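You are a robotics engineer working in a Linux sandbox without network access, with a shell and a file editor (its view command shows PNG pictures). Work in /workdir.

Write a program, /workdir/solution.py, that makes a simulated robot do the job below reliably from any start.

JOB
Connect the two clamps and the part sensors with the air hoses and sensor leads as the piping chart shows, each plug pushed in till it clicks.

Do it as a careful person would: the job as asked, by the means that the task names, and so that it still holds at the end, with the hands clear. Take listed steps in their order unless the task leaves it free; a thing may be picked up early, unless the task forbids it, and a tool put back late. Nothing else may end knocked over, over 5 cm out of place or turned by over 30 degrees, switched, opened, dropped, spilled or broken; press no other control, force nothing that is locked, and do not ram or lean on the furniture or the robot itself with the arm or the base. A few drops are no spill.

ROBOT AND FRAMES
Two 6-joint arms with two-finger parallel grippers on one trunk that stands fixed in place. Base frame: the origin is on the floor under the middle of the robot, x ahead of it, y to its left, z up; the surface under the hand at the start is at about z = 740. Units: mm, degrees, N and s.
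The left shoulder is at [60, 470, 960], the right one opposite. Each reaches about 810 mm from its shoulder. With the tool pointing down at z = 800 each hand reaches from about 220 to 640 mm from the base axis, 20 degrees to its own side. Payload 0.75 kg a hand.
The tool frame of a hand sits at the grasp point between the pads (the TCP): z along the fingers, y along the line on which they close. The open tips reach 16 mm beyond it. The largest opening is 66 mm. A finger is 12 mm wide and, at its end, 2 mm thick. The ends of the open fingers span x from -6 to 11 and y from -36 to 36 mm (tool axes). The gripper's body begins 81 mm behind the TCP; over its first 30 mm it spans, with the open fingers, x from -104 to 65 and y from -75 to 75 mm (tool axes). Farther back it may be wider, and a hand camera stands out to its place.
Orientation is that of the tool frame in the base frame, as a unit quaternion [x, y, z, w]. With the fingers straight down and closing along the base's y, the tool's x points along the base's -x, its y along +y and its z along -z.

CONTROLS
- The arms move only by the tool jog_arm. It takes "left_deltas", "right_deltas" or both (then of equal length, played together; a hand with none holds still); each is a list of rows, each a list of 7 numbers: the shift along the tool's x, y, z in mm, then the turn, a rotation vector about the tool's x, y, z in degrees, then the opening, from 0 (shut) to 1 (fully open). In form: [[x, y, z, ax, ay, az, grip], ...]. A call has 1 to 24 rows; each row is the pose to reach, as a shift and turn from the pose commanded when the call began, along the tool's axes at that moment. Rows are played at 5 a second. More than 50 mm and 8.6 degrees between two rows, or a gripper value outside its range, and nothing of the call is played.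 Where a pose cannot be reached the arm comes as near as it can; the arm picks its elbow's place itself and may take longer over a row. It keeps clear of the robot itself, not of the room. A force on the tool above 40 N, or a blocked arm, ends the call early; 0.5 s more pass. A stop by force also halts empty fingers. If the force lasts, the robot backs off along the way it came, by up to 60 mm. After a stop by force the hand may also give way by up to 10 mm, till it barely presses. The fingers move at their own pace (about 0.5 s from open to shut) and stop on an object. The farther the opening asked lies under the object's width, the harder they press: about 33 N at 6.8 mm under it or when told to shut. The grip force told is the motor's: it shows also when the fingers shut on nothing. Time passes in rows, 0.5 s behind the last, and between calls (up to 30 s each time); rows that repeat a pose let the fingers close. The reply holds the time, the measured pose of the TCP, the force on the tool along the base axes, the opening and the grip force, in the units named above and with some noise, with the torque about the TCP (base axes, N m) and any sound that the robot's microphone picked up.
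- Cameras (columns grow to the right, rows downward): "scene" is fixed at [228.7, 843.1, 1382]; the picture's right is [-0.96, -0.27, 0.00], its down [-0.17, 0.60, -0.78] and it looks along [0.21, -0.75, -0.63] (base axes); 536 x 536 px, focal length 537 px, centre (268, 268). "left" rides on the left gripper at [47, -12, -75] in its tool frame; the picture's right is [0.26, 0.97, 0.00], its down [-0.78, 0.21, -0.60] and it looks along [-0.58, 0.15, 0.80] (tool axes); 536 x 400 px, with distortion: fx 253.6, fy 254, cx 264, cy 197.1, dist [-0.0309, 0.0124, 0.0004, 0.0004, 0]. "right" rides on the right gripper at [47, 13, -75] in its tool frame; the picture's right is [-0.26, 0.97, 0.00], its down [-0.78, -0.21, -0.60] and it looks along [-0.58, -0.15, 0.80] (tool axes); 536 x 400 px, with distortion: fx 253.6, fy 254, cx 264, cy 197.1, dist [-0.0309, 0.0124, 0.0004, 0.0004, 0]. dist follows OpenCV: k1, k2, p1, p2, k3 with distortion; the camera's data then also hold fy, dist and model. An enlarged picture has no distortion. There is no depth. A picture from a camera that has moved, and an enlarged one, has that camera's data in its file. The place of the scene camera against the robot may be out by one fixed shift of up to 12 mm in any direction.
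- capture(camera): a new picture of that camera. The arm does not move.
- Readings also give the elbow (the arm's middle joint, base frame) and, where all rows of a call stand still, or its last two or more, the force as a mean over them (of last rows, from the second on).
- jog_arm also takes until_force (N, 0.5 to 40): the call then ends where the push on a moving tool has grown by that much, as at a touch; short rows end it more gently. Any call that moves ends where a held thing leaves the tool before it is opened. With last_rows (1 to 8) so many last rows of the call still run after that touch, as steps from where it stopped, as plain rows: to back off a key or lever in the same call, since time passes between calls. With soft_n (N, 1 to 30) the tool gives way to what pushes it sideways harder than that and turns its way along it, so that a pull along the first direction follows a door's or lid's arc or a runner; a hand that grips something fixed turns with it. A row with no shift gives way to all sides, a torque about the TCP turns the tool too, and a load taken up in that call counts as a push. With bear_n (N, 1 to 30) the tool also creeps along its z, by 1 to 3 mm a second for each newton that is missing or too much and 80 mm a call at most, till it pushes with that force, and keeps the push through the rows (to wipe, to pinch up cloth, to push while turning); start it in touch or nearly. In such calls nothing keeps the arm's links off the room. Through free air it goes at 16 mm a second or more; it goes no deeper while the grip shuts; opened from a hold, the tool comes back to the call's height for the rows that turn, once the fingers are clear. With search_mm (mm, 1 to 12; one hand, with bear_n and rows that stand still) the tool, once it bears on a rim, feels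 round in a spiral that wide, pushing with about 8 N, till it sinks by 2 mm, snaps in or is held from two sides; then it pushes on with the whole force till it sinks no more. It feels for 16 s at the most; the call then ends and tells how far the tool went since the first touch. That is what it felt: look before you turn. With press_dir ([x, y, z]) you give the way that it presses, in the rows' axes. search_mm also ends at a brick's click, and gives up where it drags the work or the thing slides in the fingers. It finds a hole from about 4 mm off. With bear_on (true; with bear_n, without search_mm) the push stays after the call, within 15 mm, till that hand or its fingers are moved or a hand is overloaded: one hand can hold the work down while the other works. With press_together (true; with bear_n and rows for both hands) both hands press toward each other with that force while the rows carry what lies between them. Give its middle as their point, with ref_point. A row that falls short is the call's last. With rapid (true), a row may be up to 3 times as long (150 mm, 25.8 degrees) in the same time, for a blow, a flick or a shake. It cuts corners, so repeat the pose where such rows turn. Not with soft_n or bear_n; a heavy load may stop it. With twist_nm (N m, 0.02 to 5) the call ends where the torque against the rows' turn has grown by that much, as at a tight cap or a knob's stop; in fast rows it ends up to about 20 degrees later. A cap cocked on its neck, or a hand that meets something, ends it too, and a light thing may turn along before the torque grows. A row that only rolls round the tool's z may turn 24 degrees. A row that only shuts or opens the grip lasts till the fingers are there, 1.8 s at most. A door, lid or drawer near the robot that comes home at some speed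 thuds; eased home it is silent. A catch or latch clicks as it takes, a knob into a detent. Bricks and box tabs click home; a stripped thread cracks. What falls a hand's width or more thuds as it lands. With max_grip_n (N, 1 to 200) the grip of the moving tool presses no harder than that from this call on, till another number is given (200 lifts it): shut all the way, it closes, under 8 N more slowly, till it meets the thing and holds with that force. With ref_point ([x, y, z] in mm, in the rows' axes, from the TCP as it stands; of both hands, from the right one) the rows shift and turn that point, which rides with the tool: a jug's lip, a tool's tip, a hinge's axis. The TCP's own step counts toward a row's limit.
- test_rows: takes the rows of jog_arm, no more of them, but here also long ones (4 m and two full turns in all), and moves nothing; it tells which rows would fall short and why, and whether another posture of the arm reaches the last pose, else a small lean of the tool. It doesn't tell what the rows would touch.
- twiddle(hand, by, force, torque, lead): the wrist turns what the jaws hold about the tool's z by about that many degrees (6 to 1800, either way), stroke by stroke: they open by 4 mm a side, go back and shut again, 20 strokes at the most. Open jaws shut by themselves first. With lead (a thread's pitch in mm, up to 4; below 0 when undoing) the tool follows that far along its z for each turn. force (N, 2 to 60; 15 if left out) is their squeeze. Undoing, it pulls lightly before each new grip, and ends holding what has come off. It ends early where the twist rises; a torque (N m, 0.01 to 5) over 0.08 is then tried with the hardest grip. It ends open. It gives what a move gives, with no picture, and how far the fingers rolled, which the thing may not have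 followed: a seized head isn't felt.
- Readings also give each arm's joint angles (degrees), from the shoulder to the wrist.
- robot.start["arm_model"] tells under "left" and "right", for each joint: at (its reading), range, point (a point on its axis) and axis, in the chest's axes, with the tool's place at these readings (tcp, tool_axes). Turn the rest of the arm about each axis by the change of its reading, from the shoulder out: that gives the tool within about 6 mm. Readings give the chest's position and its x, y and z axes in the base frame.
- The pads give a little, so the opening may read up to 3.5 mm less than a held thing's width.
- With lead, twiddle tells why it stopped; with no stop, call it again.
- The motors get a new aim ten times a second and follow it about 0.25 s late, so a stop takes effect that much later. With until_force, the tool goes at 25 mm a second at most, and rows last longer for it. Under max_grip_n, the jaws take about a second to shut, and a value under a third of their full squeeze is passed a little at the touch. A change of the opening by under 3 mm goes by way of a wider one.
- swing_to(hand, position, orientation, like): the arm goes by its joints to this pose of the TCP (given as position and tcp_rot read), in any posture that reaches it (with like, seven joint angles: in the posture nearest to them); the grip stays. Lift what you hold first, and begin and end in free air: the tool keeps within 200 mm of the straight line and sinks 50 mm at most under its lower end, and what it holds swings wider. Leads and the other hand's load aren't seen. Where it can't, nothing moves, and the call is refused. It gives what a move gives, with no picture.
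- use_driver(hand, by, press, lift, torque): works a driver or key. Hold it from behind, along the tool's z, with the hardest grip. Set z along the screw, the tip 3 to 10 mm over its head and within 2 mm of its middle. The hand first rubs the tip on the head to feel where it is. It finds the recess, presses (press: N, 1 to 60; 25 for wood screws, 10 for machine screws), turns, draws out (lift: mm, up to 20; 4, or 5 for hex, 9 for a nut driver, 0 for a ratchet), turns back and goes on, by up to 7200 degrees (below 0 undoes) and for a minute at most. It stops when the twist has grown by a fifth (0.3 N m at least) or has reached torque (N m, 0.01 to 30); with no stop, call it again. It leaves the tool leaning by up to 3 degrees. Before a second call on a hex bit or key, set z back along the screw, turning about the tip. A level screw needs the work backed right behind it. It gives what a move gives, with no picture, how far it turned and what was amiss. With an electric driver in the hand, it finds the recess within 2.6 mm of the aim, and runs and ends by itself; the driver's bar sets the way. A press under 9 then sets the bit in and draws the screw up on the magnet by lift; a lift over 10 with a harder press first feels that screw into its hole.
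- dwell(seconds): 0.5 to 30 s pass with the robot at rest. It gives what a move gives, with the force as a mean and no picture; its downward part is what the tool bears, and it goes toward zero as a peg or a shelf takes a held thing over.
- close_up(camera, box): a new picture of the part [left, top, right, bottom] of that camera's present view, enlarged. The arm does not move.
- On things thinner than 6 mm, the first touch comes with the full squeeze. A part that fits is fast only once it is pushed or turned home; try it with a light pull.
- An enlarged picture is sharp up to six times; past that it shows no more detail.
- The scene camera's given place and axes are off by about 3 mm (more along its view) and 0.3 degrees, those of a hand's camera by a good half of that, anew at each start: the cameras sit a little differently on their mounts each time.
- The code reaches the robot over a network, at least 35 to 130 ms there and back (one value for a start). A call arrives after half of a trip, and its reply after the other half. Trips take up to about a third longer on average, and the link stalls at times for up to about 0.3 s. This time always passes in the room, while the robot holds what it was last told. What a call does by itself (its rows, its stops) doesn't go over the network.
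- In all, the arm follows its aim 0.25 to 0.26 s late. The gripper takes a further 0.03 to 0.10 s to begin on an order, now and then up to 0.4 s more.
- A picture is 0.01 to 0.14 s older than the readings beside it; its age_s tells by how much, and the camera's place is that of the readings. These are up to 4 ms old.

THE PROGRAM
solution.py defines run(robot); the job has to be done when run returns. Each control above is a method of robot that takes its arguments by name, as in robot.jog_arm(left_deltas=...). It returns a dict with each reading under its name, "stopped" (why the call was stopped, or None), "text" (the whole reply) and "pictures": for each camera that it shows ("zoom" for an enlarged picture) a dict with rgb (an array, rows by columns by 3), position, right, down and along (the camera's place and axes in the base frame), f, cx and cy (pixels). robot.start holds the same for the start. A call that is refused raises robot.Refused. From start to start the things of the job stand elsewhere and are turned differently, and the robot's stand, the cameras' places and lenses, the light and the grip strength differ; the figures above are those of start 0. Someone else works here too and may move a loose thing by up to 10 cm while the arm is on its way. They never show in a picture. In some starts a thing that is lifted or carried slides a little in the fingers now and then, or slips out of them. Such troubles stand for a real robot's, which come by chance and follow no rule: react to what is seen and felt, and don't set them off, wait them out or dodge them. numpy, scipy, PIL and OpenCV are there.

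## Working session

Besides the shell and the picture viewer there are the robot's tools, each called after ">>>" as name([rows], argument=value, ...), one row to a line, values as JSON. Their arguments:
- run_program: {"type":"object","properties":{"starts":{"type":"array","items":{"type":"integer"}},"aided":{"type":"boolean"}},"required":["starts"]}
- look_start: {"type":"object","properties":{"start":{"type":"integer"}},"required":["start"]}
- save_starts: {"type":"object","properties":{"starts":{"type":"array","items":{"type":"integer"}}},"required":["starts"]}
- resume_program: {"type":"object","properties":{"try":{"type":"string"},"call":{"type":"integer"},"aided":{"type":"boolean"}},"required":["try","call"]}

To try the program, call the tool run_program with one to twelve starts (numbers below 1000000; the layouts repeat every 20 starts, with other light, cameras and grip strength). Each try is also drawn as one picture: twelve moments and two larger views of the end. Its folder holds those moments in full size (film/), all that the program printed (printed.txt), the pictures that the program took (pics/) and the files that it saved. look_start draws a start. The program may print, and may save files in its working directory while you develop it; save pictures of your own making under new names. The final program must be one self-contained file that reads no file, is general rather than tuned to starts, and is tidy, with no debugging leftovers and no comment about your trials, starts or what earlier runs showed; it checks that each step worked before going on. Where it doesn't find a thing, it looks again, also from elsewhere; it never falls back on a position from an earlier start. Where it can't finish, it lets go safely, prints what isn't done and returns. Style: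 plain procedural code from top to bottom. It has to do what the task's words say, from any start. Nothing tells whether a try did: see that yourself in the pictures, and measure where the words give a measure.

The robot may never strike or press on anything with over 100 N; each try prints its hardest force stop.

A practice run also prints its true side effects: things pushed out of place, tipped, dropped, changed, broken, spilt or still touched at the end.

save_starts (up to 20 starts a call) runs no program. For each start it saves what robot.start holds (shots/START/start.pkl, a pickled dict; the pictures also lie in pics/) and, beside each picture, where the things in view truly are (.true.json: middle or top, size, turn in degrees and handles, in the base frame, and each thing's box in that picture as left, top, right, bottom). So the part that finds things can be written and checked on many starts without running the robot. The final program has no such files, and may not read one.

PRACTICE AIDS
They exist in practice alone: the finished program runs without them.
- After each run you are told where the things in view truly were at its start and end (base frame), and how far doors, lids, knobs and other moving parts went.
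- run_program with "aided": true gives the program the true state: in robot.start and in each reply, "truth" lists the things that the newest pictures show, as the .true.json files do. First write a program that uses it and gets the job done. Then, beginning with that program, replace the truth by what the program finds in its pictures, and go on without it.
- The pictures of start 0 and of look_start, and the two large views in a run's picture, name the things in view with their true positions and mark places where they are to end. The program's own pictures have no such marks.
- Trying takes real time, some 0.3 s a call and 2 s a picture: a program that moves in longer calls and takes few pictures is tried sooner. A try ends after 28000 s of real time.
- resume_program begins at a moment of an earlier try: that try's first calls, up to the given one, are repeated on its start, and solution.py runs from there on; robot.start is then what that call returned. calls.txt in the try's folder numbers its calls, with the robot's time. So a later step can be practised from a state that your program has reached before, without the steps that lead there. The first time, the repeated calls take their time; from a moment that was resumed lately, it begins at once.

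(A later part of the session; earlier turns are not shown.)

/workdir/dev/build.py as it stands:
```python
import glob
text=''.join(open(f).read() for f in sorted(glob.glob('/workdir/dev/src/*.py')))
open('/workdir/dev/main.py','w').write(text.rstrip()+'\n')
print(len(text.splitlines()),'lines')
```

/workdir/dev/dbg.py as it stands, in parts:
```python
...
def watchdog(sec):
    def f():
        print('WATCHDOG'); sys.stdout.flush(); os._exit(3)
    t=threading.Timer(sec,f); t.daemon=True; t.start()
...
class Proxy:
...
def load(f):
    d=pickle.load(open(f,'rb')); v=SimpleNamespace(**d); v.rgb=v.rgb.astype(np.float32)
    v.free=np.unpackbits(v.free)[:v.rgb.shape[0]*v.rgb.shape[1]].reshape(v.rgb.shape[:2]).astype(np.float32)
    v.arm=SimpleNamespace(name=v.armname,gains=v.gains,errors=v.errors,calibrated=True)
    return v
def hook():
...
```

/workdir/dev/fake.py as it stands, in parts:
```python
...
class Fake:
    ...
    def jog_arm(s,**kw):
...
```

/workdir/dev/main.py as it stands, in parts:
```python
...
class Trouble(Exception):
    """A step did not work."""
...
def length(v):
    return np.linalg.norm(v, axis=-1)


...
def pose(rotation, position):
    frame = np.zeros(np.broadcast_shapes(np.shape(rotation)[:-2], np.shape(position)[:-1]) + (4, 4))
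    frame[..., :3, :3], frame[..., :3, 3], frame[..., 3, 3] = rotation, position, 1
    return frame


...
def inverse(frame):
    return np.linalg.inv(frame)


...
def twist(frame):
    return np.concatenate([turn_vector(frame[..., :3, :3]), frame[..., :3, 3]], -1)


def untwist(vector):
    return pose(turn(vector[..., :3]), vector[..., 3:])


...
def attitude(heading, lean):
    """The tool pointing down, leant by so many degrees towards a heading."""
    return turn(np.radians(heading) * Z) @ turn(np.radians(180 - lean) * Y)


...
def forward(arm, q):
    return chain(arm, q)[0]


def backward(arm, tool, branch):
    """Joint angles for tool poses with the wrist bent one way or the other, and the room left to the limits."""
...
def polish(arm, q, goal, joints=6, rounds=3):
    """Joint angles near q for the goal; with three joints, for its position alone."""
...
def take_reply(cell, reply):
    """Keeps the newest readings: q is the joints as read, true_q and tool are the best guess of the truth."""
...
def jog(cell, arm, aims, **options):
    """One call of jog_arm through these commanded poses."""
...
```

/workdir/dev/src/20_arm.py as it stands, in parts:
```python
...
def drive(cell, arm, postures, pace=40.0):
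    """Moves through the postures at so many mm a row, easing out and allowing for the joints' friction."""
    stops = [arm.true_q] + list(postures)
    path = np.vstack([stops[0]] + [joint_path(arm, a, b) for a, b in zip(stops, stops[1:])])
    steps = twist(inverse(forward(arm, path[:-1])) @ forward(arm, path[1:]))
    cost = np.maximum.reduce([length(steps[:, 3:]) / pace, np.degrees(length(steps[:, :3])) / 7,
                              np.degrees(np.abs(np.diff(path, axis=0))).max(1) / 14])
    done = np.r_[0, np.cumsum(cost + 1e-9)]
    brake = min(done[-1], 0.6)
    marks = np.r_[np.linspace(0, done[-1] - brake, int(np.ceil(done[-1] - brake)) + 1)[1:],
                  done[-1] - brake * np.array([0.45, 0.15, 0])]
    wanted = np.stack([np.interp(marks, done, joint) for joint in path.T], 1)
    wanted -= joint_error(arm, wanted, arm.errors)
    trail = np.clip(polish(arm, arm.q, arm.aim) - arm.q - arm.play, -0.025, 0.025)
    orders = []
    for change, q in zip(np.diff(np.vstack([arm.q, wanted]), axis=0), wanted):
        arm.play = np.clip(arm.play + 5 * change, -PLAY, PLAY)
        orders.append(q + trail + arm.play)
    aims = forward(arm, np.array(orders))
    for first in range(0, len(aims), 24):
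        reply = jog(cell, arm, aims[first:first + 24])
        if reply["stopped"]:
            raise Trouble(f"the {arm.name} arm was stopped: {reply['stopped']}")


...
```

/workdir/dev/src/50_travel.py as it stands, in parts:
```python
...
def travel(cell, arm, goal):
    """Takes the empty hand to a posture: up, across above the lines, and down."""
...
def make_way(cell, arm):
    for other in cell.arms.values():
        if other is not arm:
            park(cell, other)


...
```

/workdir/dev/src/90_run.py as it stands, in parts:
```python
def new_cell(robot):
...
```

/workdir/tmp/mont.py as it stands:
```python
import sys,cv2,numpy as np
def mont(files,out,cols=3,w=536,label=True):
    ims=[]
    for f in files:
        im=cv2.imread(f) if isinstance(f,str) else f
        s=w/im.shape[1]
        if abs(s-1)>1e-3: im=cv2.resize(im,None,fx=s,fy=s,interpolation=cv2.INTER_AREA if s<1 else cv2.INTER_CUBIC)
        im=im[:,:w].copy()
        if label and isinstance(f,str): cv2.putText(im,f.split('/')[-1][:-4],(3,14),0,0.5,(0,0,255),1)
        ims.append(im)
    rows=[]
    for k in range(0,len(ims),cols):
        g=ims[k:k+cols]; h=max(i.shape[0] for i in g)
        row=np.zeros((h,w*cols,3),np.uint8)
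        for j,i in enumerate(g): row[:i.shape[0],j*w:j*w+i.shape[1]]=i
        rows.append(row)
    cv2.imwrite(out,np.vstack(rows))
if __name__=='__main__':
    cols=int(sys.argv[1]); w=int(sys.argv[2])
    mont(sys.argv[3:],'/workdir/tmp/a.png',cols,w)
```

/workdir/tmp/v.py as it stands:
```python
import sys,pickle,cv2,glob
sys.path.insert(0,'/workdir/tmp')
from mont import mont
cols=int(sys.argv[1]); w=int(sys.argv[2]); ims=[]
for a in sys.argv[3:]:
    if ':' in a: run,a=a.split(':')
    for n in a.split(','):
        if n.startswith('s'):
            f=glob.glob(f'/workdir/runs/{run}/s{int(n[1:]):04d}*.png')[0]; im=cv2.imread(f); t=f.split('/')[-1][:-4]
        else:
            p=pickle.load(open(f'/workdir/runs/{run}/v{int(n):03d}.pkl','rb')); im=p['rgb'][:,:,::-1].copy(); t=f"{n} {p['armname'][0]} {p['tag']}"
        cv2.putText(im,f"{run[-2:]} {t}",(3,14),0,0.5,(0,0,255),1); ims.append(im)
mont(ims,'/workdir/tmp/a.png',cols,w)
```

```bash
cd /workdir; awk '/PICK/{n++} n==1' runs/012_start0/log.txt | cut -c1-200 | head -32
```

```text
[c30 v12 69s] PICK yellow left PART [-112.9    6.1    8.2] axis [-0.05, -1.0, -0.0] cost 2.0 left 56.0 [0.0, -0.0, 1.0]
[c32 v12 77s]   drive left [395.0, 60.0, 792.0] len 350 err [2.4, -2.6, 0.1] dq [0.1, 0.6, -1.13, 0.17, 0.69, 0.43] q [-41.0, 39.0, 93.0, -49.0, 36.0, -90.0] F [1.0, 0.5, 2.0]
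[c34 v13 79s]   drive left [394.0, 47.0, 773.0] len 22 err [-1.7, 0.8, -0.3] dq [-0.18, -0.19, 0.24, 0.73, -0.09, -0.48] q [-43.0, 41.0, 92.0, -50.0, 34.0, -90.0] F [-4.4, 4.7, 3.3]
[c35 v13 81s]   drive left [394.0, 35.0, 755.0] len 22 err [1.3, 0.2, 1.6] dq [0.17, -0.13, -0.04, -0.19, 0.15, -0.12] q [-43.0, 45.0, 89.0, -52.0, 33.0, -90.0] F [-5.9, 5.8, 5.7]
[c36 v13 83s]   drive left [394.0, 35.0, 755.0] len 2 err [2.1, -0.5, 1.4] dq [0.07, -0.11, -0.03, -0.27, -0.34, 0.19] q [-44.0, 45.0, 89.0, -52.0, 32.0, -89.0] F [-4.3, 5.3, 8.8]
[c37 v13 84s]   drive left [394.0, 35.0, 755.0] len 3 err [1.9, -0.5, 1.4] dq [0.05, -0.06, -0.2, 0.22, -0.13, -0.36] q [-44.0, 45.0, 89.0, -51.0, 33.0, -90.0] F [-1.4, 4.3, 5.6]
[c39 v13 90s]   drive left [396.0, 35.0, 796.0] len 40 err [-6.3, 2.2, -11.6] dq [-0.29, 0.98, 0.44, -0.05, -0.01, 0.44] q [-44.0, 41.0, 90.0, -46.0, 36.0, -96.0] F [4.4, -3.4, -5.3]
[c40 v14 91s] in hand [17.4 -6.7 21.6] [82.8 -0.4 56.1] lean 56.0 width 16.3 tilt 89
[c42 v14 108s]   drive left [537.0, 169.0, 844.0] len 207 err [-0.5, -2.4, 4.5] dq [-0.08, -0.61, -0.09, -0.77, -0.36, 0.54] q [-46.0, 38.0, 94.0, 81.0, 44.0, -117.0] F [-6.5, 4.9, 1.3]
[c43 v15 109s] in hand [14.6 -1.9 24.3] [85.1  1.4 52.5] lean 58.0 width 16.0 tilt 1
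[c43 v15 109s]   sight left rims 11 False moved [0.0, -0.0, -0.0] [0.0, 0.0, 0.0] 0.0s
[c44 v15 111s]   drive left [533.0, 164.0, 837.0] len 13 err [0.8, 0.9, 2.1] dq [0.05, -0.16, 0.0, 0.1, 0.29, -0.41] q [-47.0, 40.0, 95.0, 87.0, 45.0, -125.0] F [0.8, 0.4, 2.4]
[c45 v15 114s]   drive left [533.0, 164.0, 831.0] len 8 err [-0.3, 0.5, -2.2] dq [-0.01, 0.26, -0.02, 0.03, 0.1, 0.03] q [-47.0, 41.0, 95.0, 87.0, 45.0, -125.0] F [-3.0, 3.2, 2.7]
[c46 v15 115s]   drive left [533.0, 164.0, 831.0] len 2 err [-0.4, -1.2, -2.2] dq [-0.04, 0.24, -0.0, 0.33, -0.28, -0.31] q [-47.0, 41.0, 95.0, 88.0, 45.0, -126.0] F [3.7, -4.4, -3.3]
[c47 v16 117s] tip off [ 0.  -1.3  0.2] tilt 2
[c49 v17 150s] PUSHED False [-4.  -4.3 21.2] 7
[c50 v17 153s]   drive left [530.0, 161.0, 841.0] len 16 err [-0.3, 1.6, -15.5] dq [0.3, 1.64, -0.44, -0.44, -0.81, -0.05] q [-48.0, 41.0, 96.0, 91.0, 45.0, -130.0] F [3.0, -4.7, 0.1]
[c51 v18 154s] in hand [14.9 -0.9 21.5] [92.1  5.7 38.5] lean 67.0 width 16.0 tilt 8
[c51 v18 154s]   sight left rims 23 False moved [0.0, -0.0, -0.0] [0.0, 0.0, 0.0] 0.0s
[c52 v18 156s]   drive left [532.0, 164.0, 834.0] len 8 err [1.2, 7.5, -4.5] dq [0.79, -0.09, 0.72, 0.04, -0.71, -0.31] q [-48.0, 42.0, 99.0, 102.0, 50.0, -141.0] F [1.3, -1.4, 1.4]
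[c53 v18 158s]   drive left [532.0, 164.0, 828.0] len 8 err [-0.0, 0.6, -0.8] dq [-0.01, 0.09, -0.23, -0.69, 0.04, 0.59] q [-49.0, 43.0, 98.0, 101.0, 51.0, -141.0] F [-3.5, 5.5, 3.4]
[c54 v19 159s] tip off [-2.1 -0.4  0.3] tilt 3
[c55 v19 183s]   reply jog_arm stopped in row 5 (left hand): it sank and bears again, or is held from two sides; the commanded pose is now the measured one | heard None [[-9.4, -12.0, -8.9]]
[c56 v20 184s] PUSHED False [-11.  -12.3  14.2] 19
[c57 v20 187s]   drive left [523.0, 152.0, 832.0] len 16 err [-0.8, 1.3, -6.7] dq [-0.03, 0.83, -0.12, 0.0, 0.21, -0.12] q [-51.0, 46.0, 95.0, 99.0, 57.0, -142.0] F [4.5, -4.6, -4.7]
[c58 v21 188s] in hand [16.7 -1.8 13.8] [99.8  4.  -3.9] lean 92.0 width 16.0 tilt 20
[c58 v21 188s]   sight left rims 24 False moved [-0.0, -0.0, 0.0] [-0.0, 0.0, -0.0] 0.0s
[c59 v21 193s]   drive left [532.0, 164.0, 828.0] len 14 err [-1.7, -7.8, 9.0] dq [-0.57, -1.29, 0.28, 0.23, -0.72, -0.06] q [-52.0, 55.0, 93.0, 116.0, 76.0, -155.0] F [-4.4, 1.0, 5.8]
[c60 v21 197s]   drive left [532.0, 164.0, 822.0] len 17 err [-1.0, -9.7, 11.3] dq [-0.71, -0.69, -0.69, 0.35, 0.43, -0.4] q [-52.0, 56.0, 91.0, 116.0, 78.0, -155.0] F [-2.8, -3.1, 11.8]
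[c61 v21 200s]   drive left [532.0, 164.0, 822.0] len 15 err [-3.6, -11.3, -1.0] dq [-0.94, 0.53, -0.74, 0.64, -0.11, -0.51] q [-52.0, 58.0, 91.0, 117.0, 77.0, -155.0] F [2.5, -12.5, 8.0]
[c62 v22 201s] tip off [ -1.9 -11.3  -0.7] tilt 4
[c64 v23 230s] PUSHED False [  2.  -17.3  18.2] 3
```

```bash
cd /workdir; python3 tmp/v.py 4 400 012_start0:13,14,15,16,17,18,19,20,35,36,37,38,39,51,52,55; python3 - <<'E'
import sys; sys.path.insert(0,'dev')
from dbg import *
for n in (13,14,15,16,35,36,37,38,48,49,50):
    v=load(f'runs/012_start0/v{n:03d}.pkl'); tool=v.pose@inverse(untwist(v.arm.errors[10:]))@inverse(v.mount)
    print(n,v.tag,(tool[:3,3]-v.tool[:3,3]),v.mount[:3,3])
E
```

```text
13 pre yellow [ 0. -0.  0.] [ 47.  -12.4 -75.5]
14 held yellow [0. 0. 0.] [ 47.4 -12.9 -75.5]
15 hover yellow [0. 0. 0.] [ 47.1 -12.7 -75.6]
16 low yellow [0. 0. 0.] [ 46.8 -12.3 -75.2]
35 pre blue [-0. -0.  0.] [ 47.7  12.6 -74.6]
36 held blue [0. 0. 0.] [ 47.5  12.6 -74.6]
37 hover blue [ 0.4 -1.  -0.3] [ 47.5  13.5 -75.2]
38 low blue [0. 0. 0.] [ 47.7  13.  -75.3]
48 pre black [ 0. -0.  0.] [ 47.1 -13.  -75.4]
49 held black [0. 0. 0.] [ 47.4 -12.9 -75.6]
50 hover black [-0.2  1.   0.4] [ 46.9 -12.6 -75.3]
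```

View /workdir/tmp/a.png

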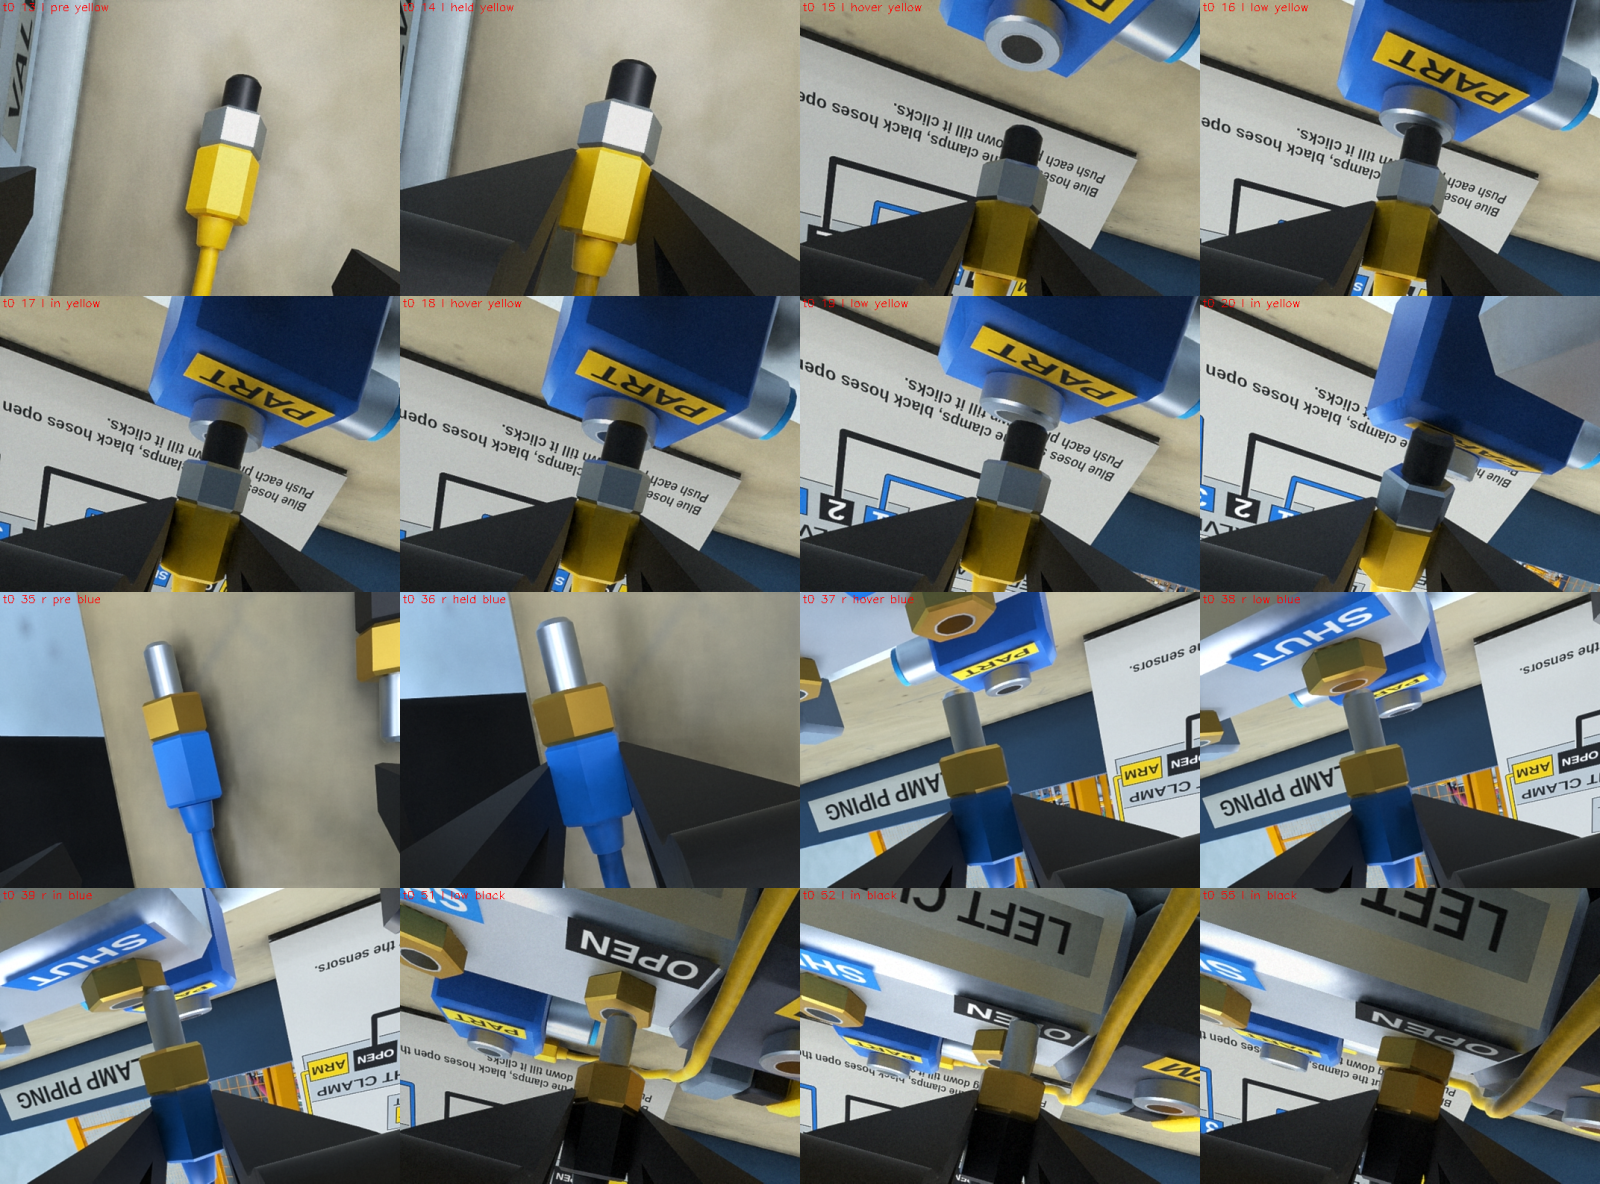

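```bash
cd /workdir; cp solution.py dev/aided012.py; sed -n 28,50p runs/012_start0/calls.txt; cat > solution.py <<'E'
import sys; sys.path.insert(0,'/workdir/dev')
from dbg import *
def run(robot):
    watchdog(500); hook()
    cell=M.new_cell(Proxy(robot)); out=[]
    arm=cell.arms['left']; M.make_way(cell,arm)
    for P,br in (((530,150,900),1),((450,330,900),1)):
        q=backward(arm,pose(attitude(0,56),P),br)[0]; M.travel(cell,arm,q)
        r=cell.robot.jog_arm(left_deltas=[[0,0,0.01,0,0,0,1.0]])
        qc=polish(arm,arm.q,arm.aim,rounds=10)
        def go(d,tag,n=1):
            nonlocal qc
            path=qc+np.radians(d)*np.arange(1,n+1)[:,None]/n*np.array([1,1,-1,1,1,1]); qc=path[-1]
            r=M.jog(cell,arm,forward(arm,path)); out.append((tag,qc.copy(),arm.q.copy(),r['left_wrist_force'],r['left_moment'],r['time']))
        def wait(s):
            r=M.take_reply(cell,cell.robot.dwell(seconds=s)); out.append(('dwell',qc.copy(),arm.q.copy(),r['left_wrist_force'],r['left_moment'],r['time']))
        go(2.0,'big',4); wait(1); wait(4)
        for k in range(3): go(0.2,'up')
        for k in range(9): go(-0.2,'down')
        wait(1); wait(4)
        go(-0.1,'down'); go(-0.1,'down'); go(-0.5,'down',1); go(-0.5,'down',3); go(-1,'down',2); go(-1,'down',5)
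        for k in range(5): go(0.4,'up',2)
        wait(3)
    pickle.dump(out,open('fr.pkl','wb'))
E
```

```text
28 63.2 s jog_arm
29 63.2 s capture
30 63.4 s close_up
31 68.9 s jog_arm
32 72.5 s jog_arm
33 72.7 s close_up
34 74.3 s jog_arm
35 76.0 s jog_arm
36 77.2 s jog_arm
37 78.4 s jog_arm
38 79.5 s jog_arm
39 81.3 s jog_arm
40 81.4 s close_up
41 86.8 s jog_arm
42 88.3 s jog_arm
43 88.4 s close_up
44 89.8 s jog_arm
45 91.2 s jog_arm
46 92.3 s jog_arm
47 92.4 s close_up
48 110.6 s jog_arm
49 110.6 s close_up
50 112.0 s jog_arm
```

>>> run_program(starts=[0,5])

```text
start 0: the program crashed; ended at 45 s after 33 calls; force stops 0; side effects: none; picture: runs/013_start0/film.png
truly, at the start (base frame, mm): blue air hose middle [259.0, 287.0, 744.0]; blue hose plug middle [262.0, 462.0, 748.0], turned -80.0 degrees; blue hose plug middle [256.0, 112.0, 748.0], turned -119.0 degrees; black air hose middle [296.0, 238.0, 744.0]; black hose plug middle [302.0, 413.0, 748.0], turned -129.0 degrees; black hose plug middle [290.0, 63.0, 748.0], turned -74.0 degrees; yellow sensor lead middle [387.0, 290.0, 744.0]; yellow sensor plug middle [372.0, 469.0, 748.0], turned -180.0 degrees; yellow sensor plug middle [407.0, 113.0, 748.0], turned -17.0 degrees; yellow sensor lead middle [403.0, 198.0, 744.0]; yellow sensor plug middle [411.0, 377.0, 748.0], turned -109.0 degrees; yellow sensor plug middle [393.0, 20.0, 748.0], turned -88.0 degrees; blue air hose middle [249.0, -128.0, 744.0]; blue hose plug middle [233.0, 46.0, 748.0], turned -75.0 degrees; blue hose plug middle [265.0, -302.0, 748.0], turned -110.0 degrees; black air hose middle [279.0, -212.0, 744.0]
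truly, at the end (base frame, mm): blue air hose middle [259.0, 287.0, 744.0]; blue hose plug middle [262.0, 462.0, 748.0], turned -80.0 degrees; blue hose plug middle [256.0, 112.0, 748.0], turned -119.0 degrees; black air hose middle [296.0, 238.0, 744.0]; black hose plug middle [302.0, 413.0, 748.0], turned -129.0 degrees; black hose plug middle [290.0, 63.0, 748.0], turned -74.0 degrees; yellow sensor lead middle [387.0, 290.0, 744.0]; yellow sensor plug middle [372.0, 469.0, 748.0], turned -180.0 degrees; yellow sensor plug middle [407.0, 113.0, 748.0], turned -17.0 degrees; yellow sensor lead middle [403.0, 198.0, 744.0]; yellow sensor plug middle [411.0, 377.0, 748.0], turned -109.0 degrees; yellow sensor plug middle [393.0, 20.0, 748.0], turned -88.0 degrees; blue air hose middle [249.0, -128.0, 744.0]; blue hose plug middle [233.0, 46.0, 748.0], turned -75.0 degrees; blue hose plug middle [265.0, -302.0, 748.0], turned -110.0 degrees; black air hose middle [279.0, -212.0, 744.0]
Traceback (most recent call last):
  File "/workdir/dev/main.py", line 195, in jog
    reply = cell.robot.jog_arm(**{arm.name + "_deltas": rows.tolist()}, **options)
  File "/workdir/dev/dbg.py", line 20, in g
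    S.calls+=1; r=f(**kw)
                  ~^^^^^^
Refused: row 1 steps farther than a row can; nothing moved

During handling of the above exception, another exception occurred:

Traceback (most recent call last):
  File "solution.py", line 8, in run
    q=backward(arm,pose(attitude(0,56),P),br)[0]; M.travel(cell,arm,q)
                                                  ~~~~~~~~^^^^^^^^^^^^
  File "/workdir/dev/main.py", line 569, in travel
    drive(cell, arm, [up, over, goal])
    ~~~~~^^^^^^^^^^^^^^^^^^^^^^^^^^^^^
  File "/workdir/dev/dbg.py", line 44, in drive
    a=arm.tool[:3,3].copy(); dr(cell,arm,postures,pace); g=forward(arm,postures[-1])
                             ~~^^^^^^^^^^^^^^^^^^^^^^^^
  File "/workdir/dev/main.py", line 235, in drive
    reply = jog(cell, arm, aims[first:first + 24])
  File "/workdir/dev/main.py", line 197, in jog
    raise Trouble(f"a move was refused: {refusal}")
main.Trouble: a move was refused: row 1 steps farther than a row can; nothing moved

start 5: the program crashed; ended at 46 s after 33 calls; force stops 0; side effects: none; picture: runs/013_start5/film.png
truly, at the start (base frame, mm): blue air hose middle [251.0, 210.0, 744.0]; blue hose plug middle [252.0, 385.0, 748.0], turned -79.0 degrees; blue hose plug middle [250.0, 35.0, 748.0], turned -118.0 degrees; black air hose middle [301.0, 236.0, 744.0]; black hose plug middle [303.0, 411.0, 748.0], turned -128.0 degrees; black hose plug middle [299.0, 61.0, 748.0], turned -72.0 degrees; yellow sensor lead middle [353.0, 221.0, 744.0]; yellow sensor plug middle [351.0, 400.0, 748.0], turned -105.0 degrees; yellow sensor plug middle [355.0, 42.0, 748.0], turned -72.0 degrees; yellow sensor lead middle [414.0, 296.0, 744.0]; yellow sensor plug middle [421.0, 118.0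, 748.0], turned -101.0 degrees; blue air hose middle [264.0, -226.0, 744.0]; blue hose plug middle [268.0, -51.0, 748.0], turned -80.0 degrees; blue hose plug middle [261.0, -401.0, 748.0], turned -119.0 degrees; black air hose middle [303.0, -222.0, 744.0]; black hose plug middle [303.0, -47.0, 748.0], turned -126.0 degrees
truly, at the end (base frame, mm): blue air hose middle [251.0, 210.0, 744.0]; blue hose plug middle [252.0, 385.0, 748.0], turned -79.0 degrees; blue hose plug middle [250.0, 35.0, 748.0], turned -118.0 degrees; black air hose middle [301.0, 236.0, 744.0]; black hose plug middle [303.0, 411.0, 748.0], turned -128.0 degrees; black hose plug middle [299.0, 61.0, 748.0], turned -72.0 degrees; yellow sensor lead middle [353.0, 221.0, 744.0]; yellow sensor plug middle [351.0, 400.0, 748.0], turned -105.0 degrees; yellow sensor plug middle [355.0, 42.0, 748.0], turned -72.0 degrees; yellow sensor lead middle [414.0, 296.0, 744.0]; yellow sensor plug middle [441.0, 472.0, 748.0], turned -122.0 degrees; yellow sensor plug middle [421.0, 118.0, 748.0], turned -101.0 degrees; blue air hose middle [264.0, -226.0, 744.0]; blue hose plug middle [268.0, -51.0, 748.0], turned -80.0 degrees; blue hose plug middle [261.0, -401.0, 748.0], turned -119.0 degrees; black air hose middle [303.0, -222.0, 744.0]
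Traceback (most recent call last):
  File "/workdir/dev/main.py", line 195, in jog
    reply = cell.robot.jog_arm(**{arm.name + "_deltas": rows.tolist()}, **options)
  File "/workdir/dev/dbg.py", line 20, in g
    S.calls+=1; r=f(**kw)
                  ~^^^^^^
Refused: row 1 steps farther than a row can; nothing moved

During handling of the above exception, another exception occurred:

Traceback (most recent call last):
  File "solution.py", line 8, in run
    q=backward(arm,pose(attitude(0,56),P),br)[0]; M.travel(cell,arm,q)
                                                  ~~~~~~~~^^^^^^^^^^^^
  File "/workdir/dev/main.py", line 569, in travel
    drive(cell, arm, [up, over, goal])
    ~~~~~^^^^^^^^^^^^^^^^^^^^^^^^^^^^^
  File "/workdir/dev/dbg.py", line 44, in drive
    a=arm.tool[:3,3].copy(); dr(cell,arm,postures,pace); g=forward(arm,postures[-1])
                             ~~^^^^^^^^^^^^^^^^^^^^^^^^
  File "/workdir/dev/main.py", line 235, in drive
    reply = jog(cell, arm, aims[first:first + 24])
  File "/workdir/dev/main.py", line 197, in jog
    raise Trouble(f"a move was refused: {refusal}")
main.Trouble: a move was refused: row 1 steps farther than a row can; nothing moved
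```

```bash
cd /workdir; python3 - <<'E'
s=open('dev/src/20_arm.py').read()
s=s.replace('''    aims = forward(arm, np.array(orders))
    for first in range(0, len(aims), 24):
        reply = jog(cell, arm, aims[first:first + 24])
        if reply["stopped"]:
            raise Trouble(f"the {arm.name} arm was stopped: {reply['stopped']}")
''','''    aims = [arm.aim]
    for aim in forward(arm, np.array(orders)):
        step = twist(inverse(aims[-1]) @ aim)
        parts = int(max(length(step[3:]) / 49, np.degrees(length(step[:3])) / 8.4)) + 1
        aims += list(aims[-1] @ untwist(step * np.arange(1, parts + 1)[:, None] / parts))
    for first in range(1, len(aims), 24):
        reply = jog(cell, arm, np.array(aims[first:first + 24]))
        if reply["stopped"]:
            raise Trouble(f"the {arm.name} arm was stopped: {reply['stopped']}")
''')
open('dev/src/20_arm.py','w').write(s)
E
python3 dev/build.py
```

```text
806 lines
```

>>> run_program(starts=[0,5], aided=true)

```text
start 0: the program ran to its end; ended at 86 s after 63 calls; force stops 0; side effects: none; picture: runs/014_start0/film.png
truly, at the start (base frame, mm): blue air hose middle [259.0, 287.0, 744.0]; blue hose plug middle [262.0, 462.0, 748.0], turned -80.0 degrees; blue hose plug middle [256.0, 112.0, 748.0], turned -119.0 degrees; black air hose middle [296.0, 238.0, 744.0]; black hose plug middle [302.0, 413.0, 748.0], turned -129.0 degrees; black hose plug middle [290.0, 63.0, 748.0], turned -74.0 degrees; yellow sensor lead middle [387.0, 290.0, 744.0]; yellow sensor plug middle [372.0, 469.0, 748.0], turned -180.0 degrees; yellow sensor plug middle [407.0, 113.0, 748.0], turned -17.0 degrees; yellow sensor lead middle [403.0, 198.0, 744.0]; yellow sensor plug middle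 [411.0, 377.0, 748.0], turned -109.0 degrees; yellow sensor plug middle [393.0, 20.0, 748.0], turned -88.0 degrees; blue air hose middle [249.0, -128.0, 744.0]; blue hose plug middle [233.0, 46.0, 748.0], turned -75.0 degrees; blue hose plug middle [265.0, -302.0, 748.0], turned -110.0 degrees; black air hose middle [279.0, -212.0, 744.0]
truly, at the end (base frame, mm): blue air hose middle [259.0, 287.0, 744.0]; blue hose plug middle [262.0, 462.0, 748.0], turned -80.0 degrees; blue hose plug middle [256.0, 112.0, 748.0], turned -119.0 degrees; black air hose middle [296.0, 238.0, 744.0]; black hose plug middle [302.0, 413.0, 748.0], turned -129.0 degrees; black hose plug middle [290.0, 63.0, 748.0], turned -74.0 degrees; yellow sensor lead middle [387.0, 290.0, 744.0]; yellow sensor plug middle [372.0, 469.0, 748.0], turned -180.0 degrees; yellow sensor plug middle [407.0, 113.0, 748.0], turned -17.0 degrees; yellow sensor lead middle [403.0, 198.0, 744.0]; yellow sensor plug middle [411.0, 377.0, 748.0], turned -109.0 degrees; yellow sensor plug middle [393.0, 20.0, 748.0], turned -88.0 degrees; blue hose plug middle [233.0, 46.0, 748.0], turned -75.0 degrees; blue hose plug middle [265.0, -302.0, 748.0], turned -110.0 degrees; black air hose middle [279.0, -212.0, 744.0]; black hose plug middle [298.0, -386.0, 748.0], turned -65.0 degrees

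start 5: the program ran to its end; ended at 89 s after 63 calls; force stops 0; side effects: none; picture: runs/014_start5/film.png
truly, at the start (base frame, mm): blue air hose middle [251.0, 210.0, 744.0]; blue hose plug middle [252.0, 385.0, 748.0], turned -79.0 degrees; blue hose plug middle [250.0, 35.0, 748.0], turned -118.0 degrees; black air hose middle [301.0, 236.0, 744.0]; black hose plug middle [303.0, 411.0, 748.0], turned -128.0 degrees; black hose plug middle [299.0, 61.0, 748.0], turned -72.0 degrees; yellow sensor lead middle [353.0, 221.0, 744.0]; yellow sensor plug middle [351.0, 400.0, 748.0], turned -105.0 degrees; yellow sensor plug middle [355.0, 42.0, 748.0], turned -72.0 degrees; yellow sensor lead middle [414.0, 296.0, 744.0]; yellow sensor plug middle [421.0, 118.0, 748.0], turned -101.0 degrees; blue air hose middle [264.0, -226.0, 744.0]; blue hose plug middle [268.0, -51.0, 748.0], turned -80.0 degrees; blue hose plug middle [261.0, -401.0, 748.0], turned -119.0 degrees; black air hose middle [303.0, -222.0, 744.0]; black hose plug middle [303.0, -47.0, 748.0], turned -126.0 degrees
truly, at the end (base frame, mm): blue air hose middle [251.0, 210.0, 744.0]; blue hose plug middle [252.0, 385.0, 748.0], turned -79.0 degrees; blue hose plug middle [250.0, 35.0, 748.0], turned -118.0 degrees; black air hose middle [301.0, 236.0, 744.0]; black hose plug middle [303.0, 411.0, 748.0], turned -128.0 degrees; black hose plug middle [299.0, 61.0, 748.0], turned -72.0 degrees; yellow sensor lead middle [353.0, 221.0, 744.0]; yellow sensor plug middle [351.0, 400.0, 748.0], turned -105.0 degrees; yellow sensor plug middle [355.0, 42.0, 748.0], turned -72.0 degrees; yellow sensor lead middle [414.0, 296.0, 744.0]; yellow sensor plug middle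 [441.0, 472.0, 748.0], turned -122.0 degrees; yellow sensor plug middle [421.0, 118.0, 748.0], turned -101.0 degrees; blue air hose middle [264.0, -226.0, 744.0]; blue hose plug middle [268.0, -51.0, 748.0], turned -80.0 degrees; blue hose plug middle [261.0, -401.0, 748.0], turned -119.0 degrees; black air hose middle [303.0, -222.0, 744.0]
```

```bash
cd /workdir; python3 - <<'E'
import pickle,numpy as np
np.set_printoptions(suppress=True,precision=2,linewidth=200)
for r in ('014_start0','014_start5'):
    o=pickle.load(open(f'runs/{r}/fr.pkl','rb')); S=np.array([1,1,-1,1,1,1])
    for k,(tag,qc,q,F,Mo,t) in enumerate(o[:29] if r[-1]=='5' else o):
        if tag=='big': q0=q; c0=qc; print(r,np.degrees(q))
        print(f'{tag:6}{np.degrees(qc-c0)[0]:5.1f}',np.degrees(q-q0)*S,'lag',np.degrees(qc-q)*S,F)
E
```

```text
014_start0 [ -44.38   31.93   95.74   81.76   39.32 -106.52]
big     0.0 [ 0.  0. -0.  0.  0.  0.] lag [0.17 0.45 0.68 0.24 0.38 0.48] [-4.3, 5.3, 2.1]
dwell   0.0 [ 0.03  0.01  0.04  0.08 -0.05  0.08] lag [0.14 0.44 0.64 0.16 0.43 0.4 ] [-5.2, 4.0, 1.6]
dwell   0.0 [0.08 0.09 0.23 0.11 0.   0.04] lag [0.09 0.36 0.46 0.14 0.37 0.44] [-3.5, 2.3, 1.9]
up      0.2 [0.24 0.23 0.35 0.12 0.07 0.47] lag [0.14 0.42 0.53 0.32 0.51 0.21] [-5.8, 5.0, 1.4]
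up      0.4 [0.25 0.53 0.73 0.02 0.65 0.77] lag [0.33 0.32 0.35 0.62 0.13 0.11] [-6.0, 4.2, 1.8]
up      0.6 [0.64 0.52 0.69 0.36 0.42 0.6 ] lag [0.13 0.53 0.6  0.48 0.56 0.48] [-5.3, 3.5, 1.7]
down    0.4 [0.63 0.52 0.84 0.11 0.63 1.25] lag [-0.06  0.33  0.25  0.53  0.15 -0.37] [-2.9, 2.6, 2.4]
down    0.2 [ 0.61  0.57  0.88 -0.32  0.63  1.22] lag [-0.24  0.08  0.    0.77 -0.05 -0.54] [-1.9, 1.4, 0.1]
down    0.0 [ 0.56  0.55  0.89 -0.39  0.1   0.84] lag [-0.39 -0.1  -0.21  0.63  0.28 -0.36] [1.9, -0.7, -1.7]
down   -0.2 [ 0.24  0.54  0.73 -0.02  0.14  0.02] lag [-0.27 -0.29 -0.25  0.06  0.04  0.26] [2.9, -3.7, 0.3]
down   -0.4 [ 0.09  0.5   0.57 -0.29 -0.1   0.07] lag [-0.31 -0.45 -0.29  0.14  0.07  0.01] [3.9, -4.2, -0.5]
down   -0.6 [-0.05  0.52  0.49 -0.71 -0.25  0.05] lag [-0.37 -0.67 -0.41  0.36  0.03 -0.17] [4.2, -3.8, -2.4]
down   -0.8 [-0.47  0.53  0.5  -0.92 -0.25  0.08] lag [-0.16 -0.88 -0.62  0.36 -0.17 -0.4 ] [4.9, -4.2, -1.7]
down   -1.0 [-0.47  0.46  0.11 -1.02 -0.84  0.02] lag [-0.36 -1.01 -0.42  0.27  0.21 -0.54] [5.7, -5.2, -3.9]
down   -1.2 [-0.69  0.25 -0.14 -1.16 -0.88 -0.9 ] lag [-0.34 -1.   -0.37  0.2   0.06  0.18] [5.3, -5.5, -3.7]
dwell  -1.2 [-0.67  0.12 -0.27 -1.03 -1.14 -0.99] lag [-0.36 -0.87 -0.25  0.08  0.32  0.27] [5.7, -4.3, -4.2]
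dwell  -1.2 [-0.71  0.04 -0.32 -1.09 -1.1  -0.96] lag [-0.31 -0.79 -0.2   0.13  0.28  0.24] [4.7, -3.7, -3.2]
down   -1.3 [-0.8   0.04 -0.32 -1.13 -1.03 -0.97] lag [-0.32 -0.89 -0.3   0.07  0.11  0.15] [5.4, -3.4, -3.3]
down   -1.4 [-1.01  0.01 -0.35 -1.16 -0.98 -0.87] lag [-0.22 -0.96 -0.36  0.   -0.05 -0.05] [5.6, -4.8, -3.4]
down   -1.9 [-1.34 -0.49 -0.76 -2.36 -1.46 -0.98] lag [-0.39 -0.96 -0.46  0.7  -0.06 -0.44] [6.1, -5.4, -4.4]
down   -2.4 [-1.88 -0.85 -1.16 -2.73 -2.05 -1.75] lag [-0.34 -1.1  -0.56  0.57  0.02 -0.17] [5.5, -5.5, -3.4]
down   -3.4 [-2.87 -1.75 -2.16 -3.24 -3.01 -2.4 ] lag [-0.35 -1.2  -0.55  0.08 -0.01 -0.52] [5.6, -5.1, -3.5]
down   -4.4 [-3.93 -3.   -3.41 -4.02 -4.05 -3.64] lag [-0.3  -0.95 -0.31 -0.13  0.03 -0.28] [5.9, -4.9, -2.8]
up     -4.0 [-3.95 -2.99 -3.34 -4.52 -4.11 -3.22] lag [ 0.13 -0.56  0.02  0.77  0.48 -0.3 ] [1.9, -3.5, -3.6]
up     -3.6 [-3.69 -2.96 -3.3  -3.87 -3.38 -3.32] lag [ 0.27 -0.19  0.38  0.52  0.16  0.2 ] [-1.5, 1.6, -0.7]
up     -3.2 [-3.25 -3.03 -3.13 -3.76 -3.03 -2.85] lag [0.22 0.28 0.61 0.8  0.2  0.13] [-3.2, 4.1, 0.9]
up     -2.8 [-2.79 -2.98 -2.87 -3.23 -2.85 -2.3 ] lag [ 0.16  0.63  0.76  0.68  0.42 -0.02] [-4.2, 3.8, 1.0]
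up     -2.4 [-2.49 -2.52 -2.27 -2.8  -2.31 -2.07] lag [0.26 0.57 0.55 0.65 0.29 0.15] [-4.9, 5.8, 0.8]
dwell  -2.4 [-2.44 -2.46 -2.14 -2.88 -2.34 -1.94] lag [0.21 0.51 0.42 0.72 0.31 0.02] [-4.2, 3.8, 1.1]
014_start0 [ -29.83    6.98  137.    121.94   31.57 -140.56]
big     0.0 [ 0.  0. -0.  0.  0.  0.] lag [ 0.08  0.81  1.01 -0.96  0.81  1.56] [-5.2, 2.0, 1.8]
dwell   0.0 [ 0.03  0.05  0.05  0.16  0.06 -0.12] lag [ 0.05  0.76  0.95 -1.13  0.75  1.68] [-4.0, 1.0, 2.3]
dwell   0.0 [ 0.04  0.15  0.39 -0.65  0.13  0.34] lag [ 0.04  0.66  0.61 -0.31  0.69  1.22] [-3.3, 2.9, 1.0]
up      0.2 [ 0.01  0.35  0.51 -0.66  0.43  0.65] lag [ 0.27  0.66  0.7  -0.11  0.58  1.11] [-4.7, 1.7, 1.1]
up      0.4 [ 0.14  0.46  0.81 -0.74  0.39  1.45] lag [0.34 0.76 0.59 0.18 0.82 0.51] [-4.7, 1.7, 0.9]
up      0.6 [ 0.29  0.82  0.89 -0.31  1.07  1.4 ] lag [ 0.4   0.59  0.72 -0.05  0.34  0.76] [-4.2, 2.6, 2.8]
down    0.4 [ 0.37  0.75  0.83 -1.01  0.7   1.6 ] lag [0.11 0.46 0.57 0.45 0.51 0.36] [-4.0, 2.0, -1.6]
down    0.2 [ 0.39  0.74  0.93 -1.34  0.59  1.85] lag [-0.11  0.28  0.28  0.58  0.42 -0.09] [-0.9, 2.0, -0.5]
down    0.0 [ 0.36  0.78  0.93 -1.36  0.23  1.56] lag [-0.28  0.03  0.07  0.4   0.58  0.  ] [0.2, -0.2, -2.2]
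down   -0.2 [-0.02  0.79  0.95 -1.83  0.28  1.71] lag [-0.09 -0.18 -0.15  0.67  0.34 -0.35] [2.8, -0.7, -1.5]
down   -0.4 [-0.43  0.77  0.9  -1.86  0.42  0.98] lag [ 0.11 -0.36 -0.3   0.5  -0.01  0.18] [3.7, -1.4, -1.8]
down   -0.6 [-0.5   0.68  0.76 -1.8  -0.1   0.66] lag [-0.02 -0.47 -0.36  0.24  0.31  0.3 ] [4.9, -3.4, -3.3]
down   -0.8 [-0.48  0.5   0.34 -1.27 -0.27 -0.16] lag [-0.24 -0.49 -0.14 -0.5   0.28  0.92] [4.7, -2.6, -2.8]
down   -1.0 [-0.91  0.4   0.39 -2.56 -0.36  0.43] lag [-0.01 -0.59 -0.39  0.6   0.18  0.13] [4.5, -1.7, -4.3]
down   -1.2 [-0.87  0.19  0.19 -1.83 -0.67 -0.29] lag [-0.25 -0.58 -0.38 -0.33  0.28  0.65] [4.7, -3.0, -2.6]
dwell  -1.2 [-0.87  0.08  0.07 -1.99 -0.79 -0.16] lag [-0.25 -0.47 -0.26 -0.17  0.4   0.52] [4.5, -2.1, -2.7]
dwell  -1.2 [-0.91  0.05 -0.04 -1.92 -0.73 -0.27] lag [-0.21 -0.44 -0.15 -0.24  0.34  0.63] [3.8, -1.8, -2.5]
down   -1.3 [-1.05  0.06 -0.   -2.23 -0.64 -0.17] lag [-0.17 -0.55 -0.29 -0.03  0.15  0.43] [4.3, -2.4, -2.7]
down   -1.4 [-1.16 -0.18 -0.02 -3.53 -1.02  0.53] lag [-0.16 -0.41 -0.38  1.17  0.43 -0.37] [3.8, -1.5, -3.3]
down   -1.9 [-1.52 -0.74 -0.58 -3.02 -1.43 -0.38] lag [-0.3  -0.35 -0.31  0.16  0.35  0.04] [5.0, -2.1, -3.8]
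down   -2.4 [-2.13 -1.03 -0.83 -3.85 -2.14 -0.97] lag [-0.19 -0.56 -0.57  0.49  0.55  0.13] [5.2, -1.9, -3.6]
down   -3.4 [-2.95 -2.16 -2.09 -3.77 -2.79 -2.25] lag [-0.37 -0.43 -0.31 -0.59  0.2   0.41] [4.8, -2.3, -2.8]
down   -4.4 [-4.05 -3.13 -3.06 -4.58 -3.71 -3.96] lag [-0.27 -0.45 -0.33 -0.79  0.13  1.12] [6.0, -2.6, -2.3]
up     -4.0 [-4.15 -3.11 -3.11 -5.11 -3.45 -3.42] lag [ 0.23 -0.07  0.12  0.15  0.26  0.98] [0.8, -0.5, -2.4]
up     -3.6 [-3.8  -3.17 -2.84 -5.66 -3.49 -1.51] lag [ 0.28  0.38  0.24  1.09  0.71 -0.53] [-2.7, 1.8, -0.8]
up     -3.2 [-3.27 -3.02 -2.82 -3.75 -3.11 -2.42] lag [ 0.15  0.63  0.63 -0.42  0.73  0.78] [-3.3, 0.9, 1.8]
up     -2.8 [-2.8  -2.6  -2.38 -3.6  -2.56 -2.3 ] lag [ 0.08  0.61  0.59 -0.16  0.57  1.06] [-4.3, 1.6, 0.8]
up     -2.4 [-2.52 -1.95 -2.01 -3.06 -2.16 -1.91] lag [ 0.2   0.36  0.62 -0.31  0.58  1.07] [-5.1, 2.1, 1.9]
dwell  -2.4 [-2.48 -2.02 -2.   -2.93 -2.1  -1.96] lag [ 0.16  0.43  0.61 -0.43  0.52  1.12] [-3.6, 2.1, 2.0]
014_start5 [ -44.51   32.02   95.52   81.13   38.92 -105.72]
big     0.0 [ 0.  0. -0.  0.  0.  0.] lag [ 0.28  0.29  0.36  0.91  0.4  -0.2 ] [-4.5, 4.4, 1.4]
dwell   0.0 [ 0.06 -0.03 -0.    0.03 -0.14 -0.03] lag [ 0.22  0.32  0.37  0.88  0.54 -0.17] [-3.3, 3.3, 2.6]
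dwell   0.0 [ 0.05  0.    0.13 -0.08  0.05  0.08] lag [ 0.23  0.29  0.23  1.    0.36 -0.28] [-4.1, 4.5, 1.7]
up      0.2 [ 0.16  0.09  0.13  0.36  0.26 -0.01] lag [0.32 0.4  0.43 0.76 0.34 0.01] [-4.8, 3.2, 1.9]
up      0.4 [0.31 0.24 0.49 0.07 0.46 0.84] lag [ 0.37  0.45  0.28  1.24  0.34 -0.64] [-5.4, 4.4, 1.6]
up      0.6 [0.42 0.62 0.68 0.59 0.75 0.7 ] lag [ 0.46  0.27  0.28  0.93  0.25 -0.3 ] [-4.4, 3.4, 2.5]
down    0.4 [0.53 0.54 0.49 1.22 0.58 0.23] lag [ 0.15  0.15  0.27  0.09  0.22 -0.03] [-4.1, 3.8, 1.7]
down    0.2 [0.49 0.65 0.64 0.8  0.45 0.27] lag [-0.01 -0.16 -0.08  0.32  0.15 -0.27] [-1.3, 0.8, -0.4]
down    0.0 [ 0.51  0.66  0.73 -0.09  0.32  0.52] lag [-0.23 -0.36 -0.37  1.01  0.09 -0.72] [-0.7, 1.1, 1.1]
down   -0.2 [ 0.46  0.59  0.64 -0.38  0.04  0.44] lag [-0.37 -0.5  -0.48  1.09  0.16 -0.84] [0.4, -0.6, -1.5]
down   -0.4 [ 0.15  0.61  0.54 -0.23 -0.07 -0.49] lag [-0.27 -0.72 -0.57  0.75  0.08 -0.11] [3.5, -2.7, -1.4]
down   -0.6 [ 0.    0.62  0.4  -0.5  -0.27 -0.56] lag [-0.32 -0.93 -0.63  0.81  0.07 -0.24] [4.4, -4.4, -2.3]
down   -0.8 [-0.36  0.56  0.05 -0.61 -0.3  -0.95] lag [-0.16 -1.07 -0.49  0.72 -0.09 -0.05] [6.1, -4.4, -1.9]
down   -1.0 [-0.61  0.59 -0.05 -0.63 -0.31 -1.11] lag [-0.11 -1.3  -0.58  0.55 -0.29 -0.09] [5.2, -4.0, -4.0]
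down   -1.2 [-0.79  0.41 -0.26 -0.86 -0.69 -1.15] lag [-0.13 -1.32 -0.58  0.58 -0.11 -0.26] [5.0, -5.0, -3.3]
dwell  -1.2 [-0.81  0.28 -0.32 -1.   -0.73 -0.91] lag [-0.11 -1.19 -0.51  0.72 -0.06 -0.49] [4.7, -4.9, -3.2]
dwell  -1.2 [-0.81  0.15 -0.46 -0.94 -0.83 -1.02] lag [-0.11 -1.06 -0.37  0.66  0.03 -0.38] [4.2, -3.2, -3.2]
down   -1.3 [-0.86  0.17 -0.51 -0.92 -0.75 -1.2 ] lag [-0.15 -1.17 -0.43  0.54 -0.15 -0.3 ] [2.9, -2.2, -3.8]
down   -1.4 [-0.87  0.09 -0.48 -1.6  -1.41 -1.02] lag [-0.25 -1.2  -0.56  1.11  0.41 -0.58] [3.7, -4.6, -5.3]
down   -1.9 [-1.41 -0.35 -0.93 -1.54 -1.53 -1.8 ] lag [-0.21 -1.26 -0.6   0.55  0.03 -0.3 ] [4.7, -5.0, -3.7]
down   -2.4 [-1.89 -0.89 -1.4  -2.48 -1.96 -1.75] lag [-0.23 -1.22 -0.64  0.99 -0.03 -0.85] [5.0, -4.0, -4.1]
down   -3.4 [-2.98 -1.82 -2.58 -2.93 -3.01 -3.68] lag [-0.14 -1.29 -0.46  0.44  0.01  0.08] [3.1, -4.2, -4.7]
down   -4.4 [-3.87 -2.88 -3.4  -4.19 -3.91 -4.05] lag [-0.25 -1.22 -0.63  0.7  -0.09 -0.55] [5.6, -4.4, -4.4]
up     -4.0 [-3.9  -2.9  -3.41 -4.05 -3.85 -4.17] lag [ 0.18 -0.8  -0.22  0.96  0.25 -0.03] [3.8, -2.8, -2.1]
up     -3.6 [-3.52 -2.96 -3.49 -3.3  -3.59 -3.58] lag [ 0.21 -0.34  0.26  0.62  0.4  -0.22] [-0.4, -0.4, -1.9]
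up     -3.2 [-3.32 -2.92 -3.04 -3.11 -2.89 -3.31] lag [ 0.4   0.01  0.2   0.83  0.09 -0.09] [-3.2, 4.1, 0.3]
up     -2.8 [-3.02 -2.71 -2.75 -2.57 -2.46 -3.01] lag [0.5  0.2  0.31 0.68 0.07 0.  ] [-4.5, 4.2, 1.5]
up     -2.4 [-2.55 -2.34 -2.14 -2.77 -2.15 -2.12] lag [ 0.43  0.23  0.1   1.28  0.16 -0.49] [-4.7, 3.7, 1.6]
dwell  -2.4 [-2.44 -2.27 -2.08 -2.73 -2.19 -2.19] lag [ 0.32  0.16  0.04  1.25  0.2  -0.41] [-5.5, 3.6, 0.9]
```

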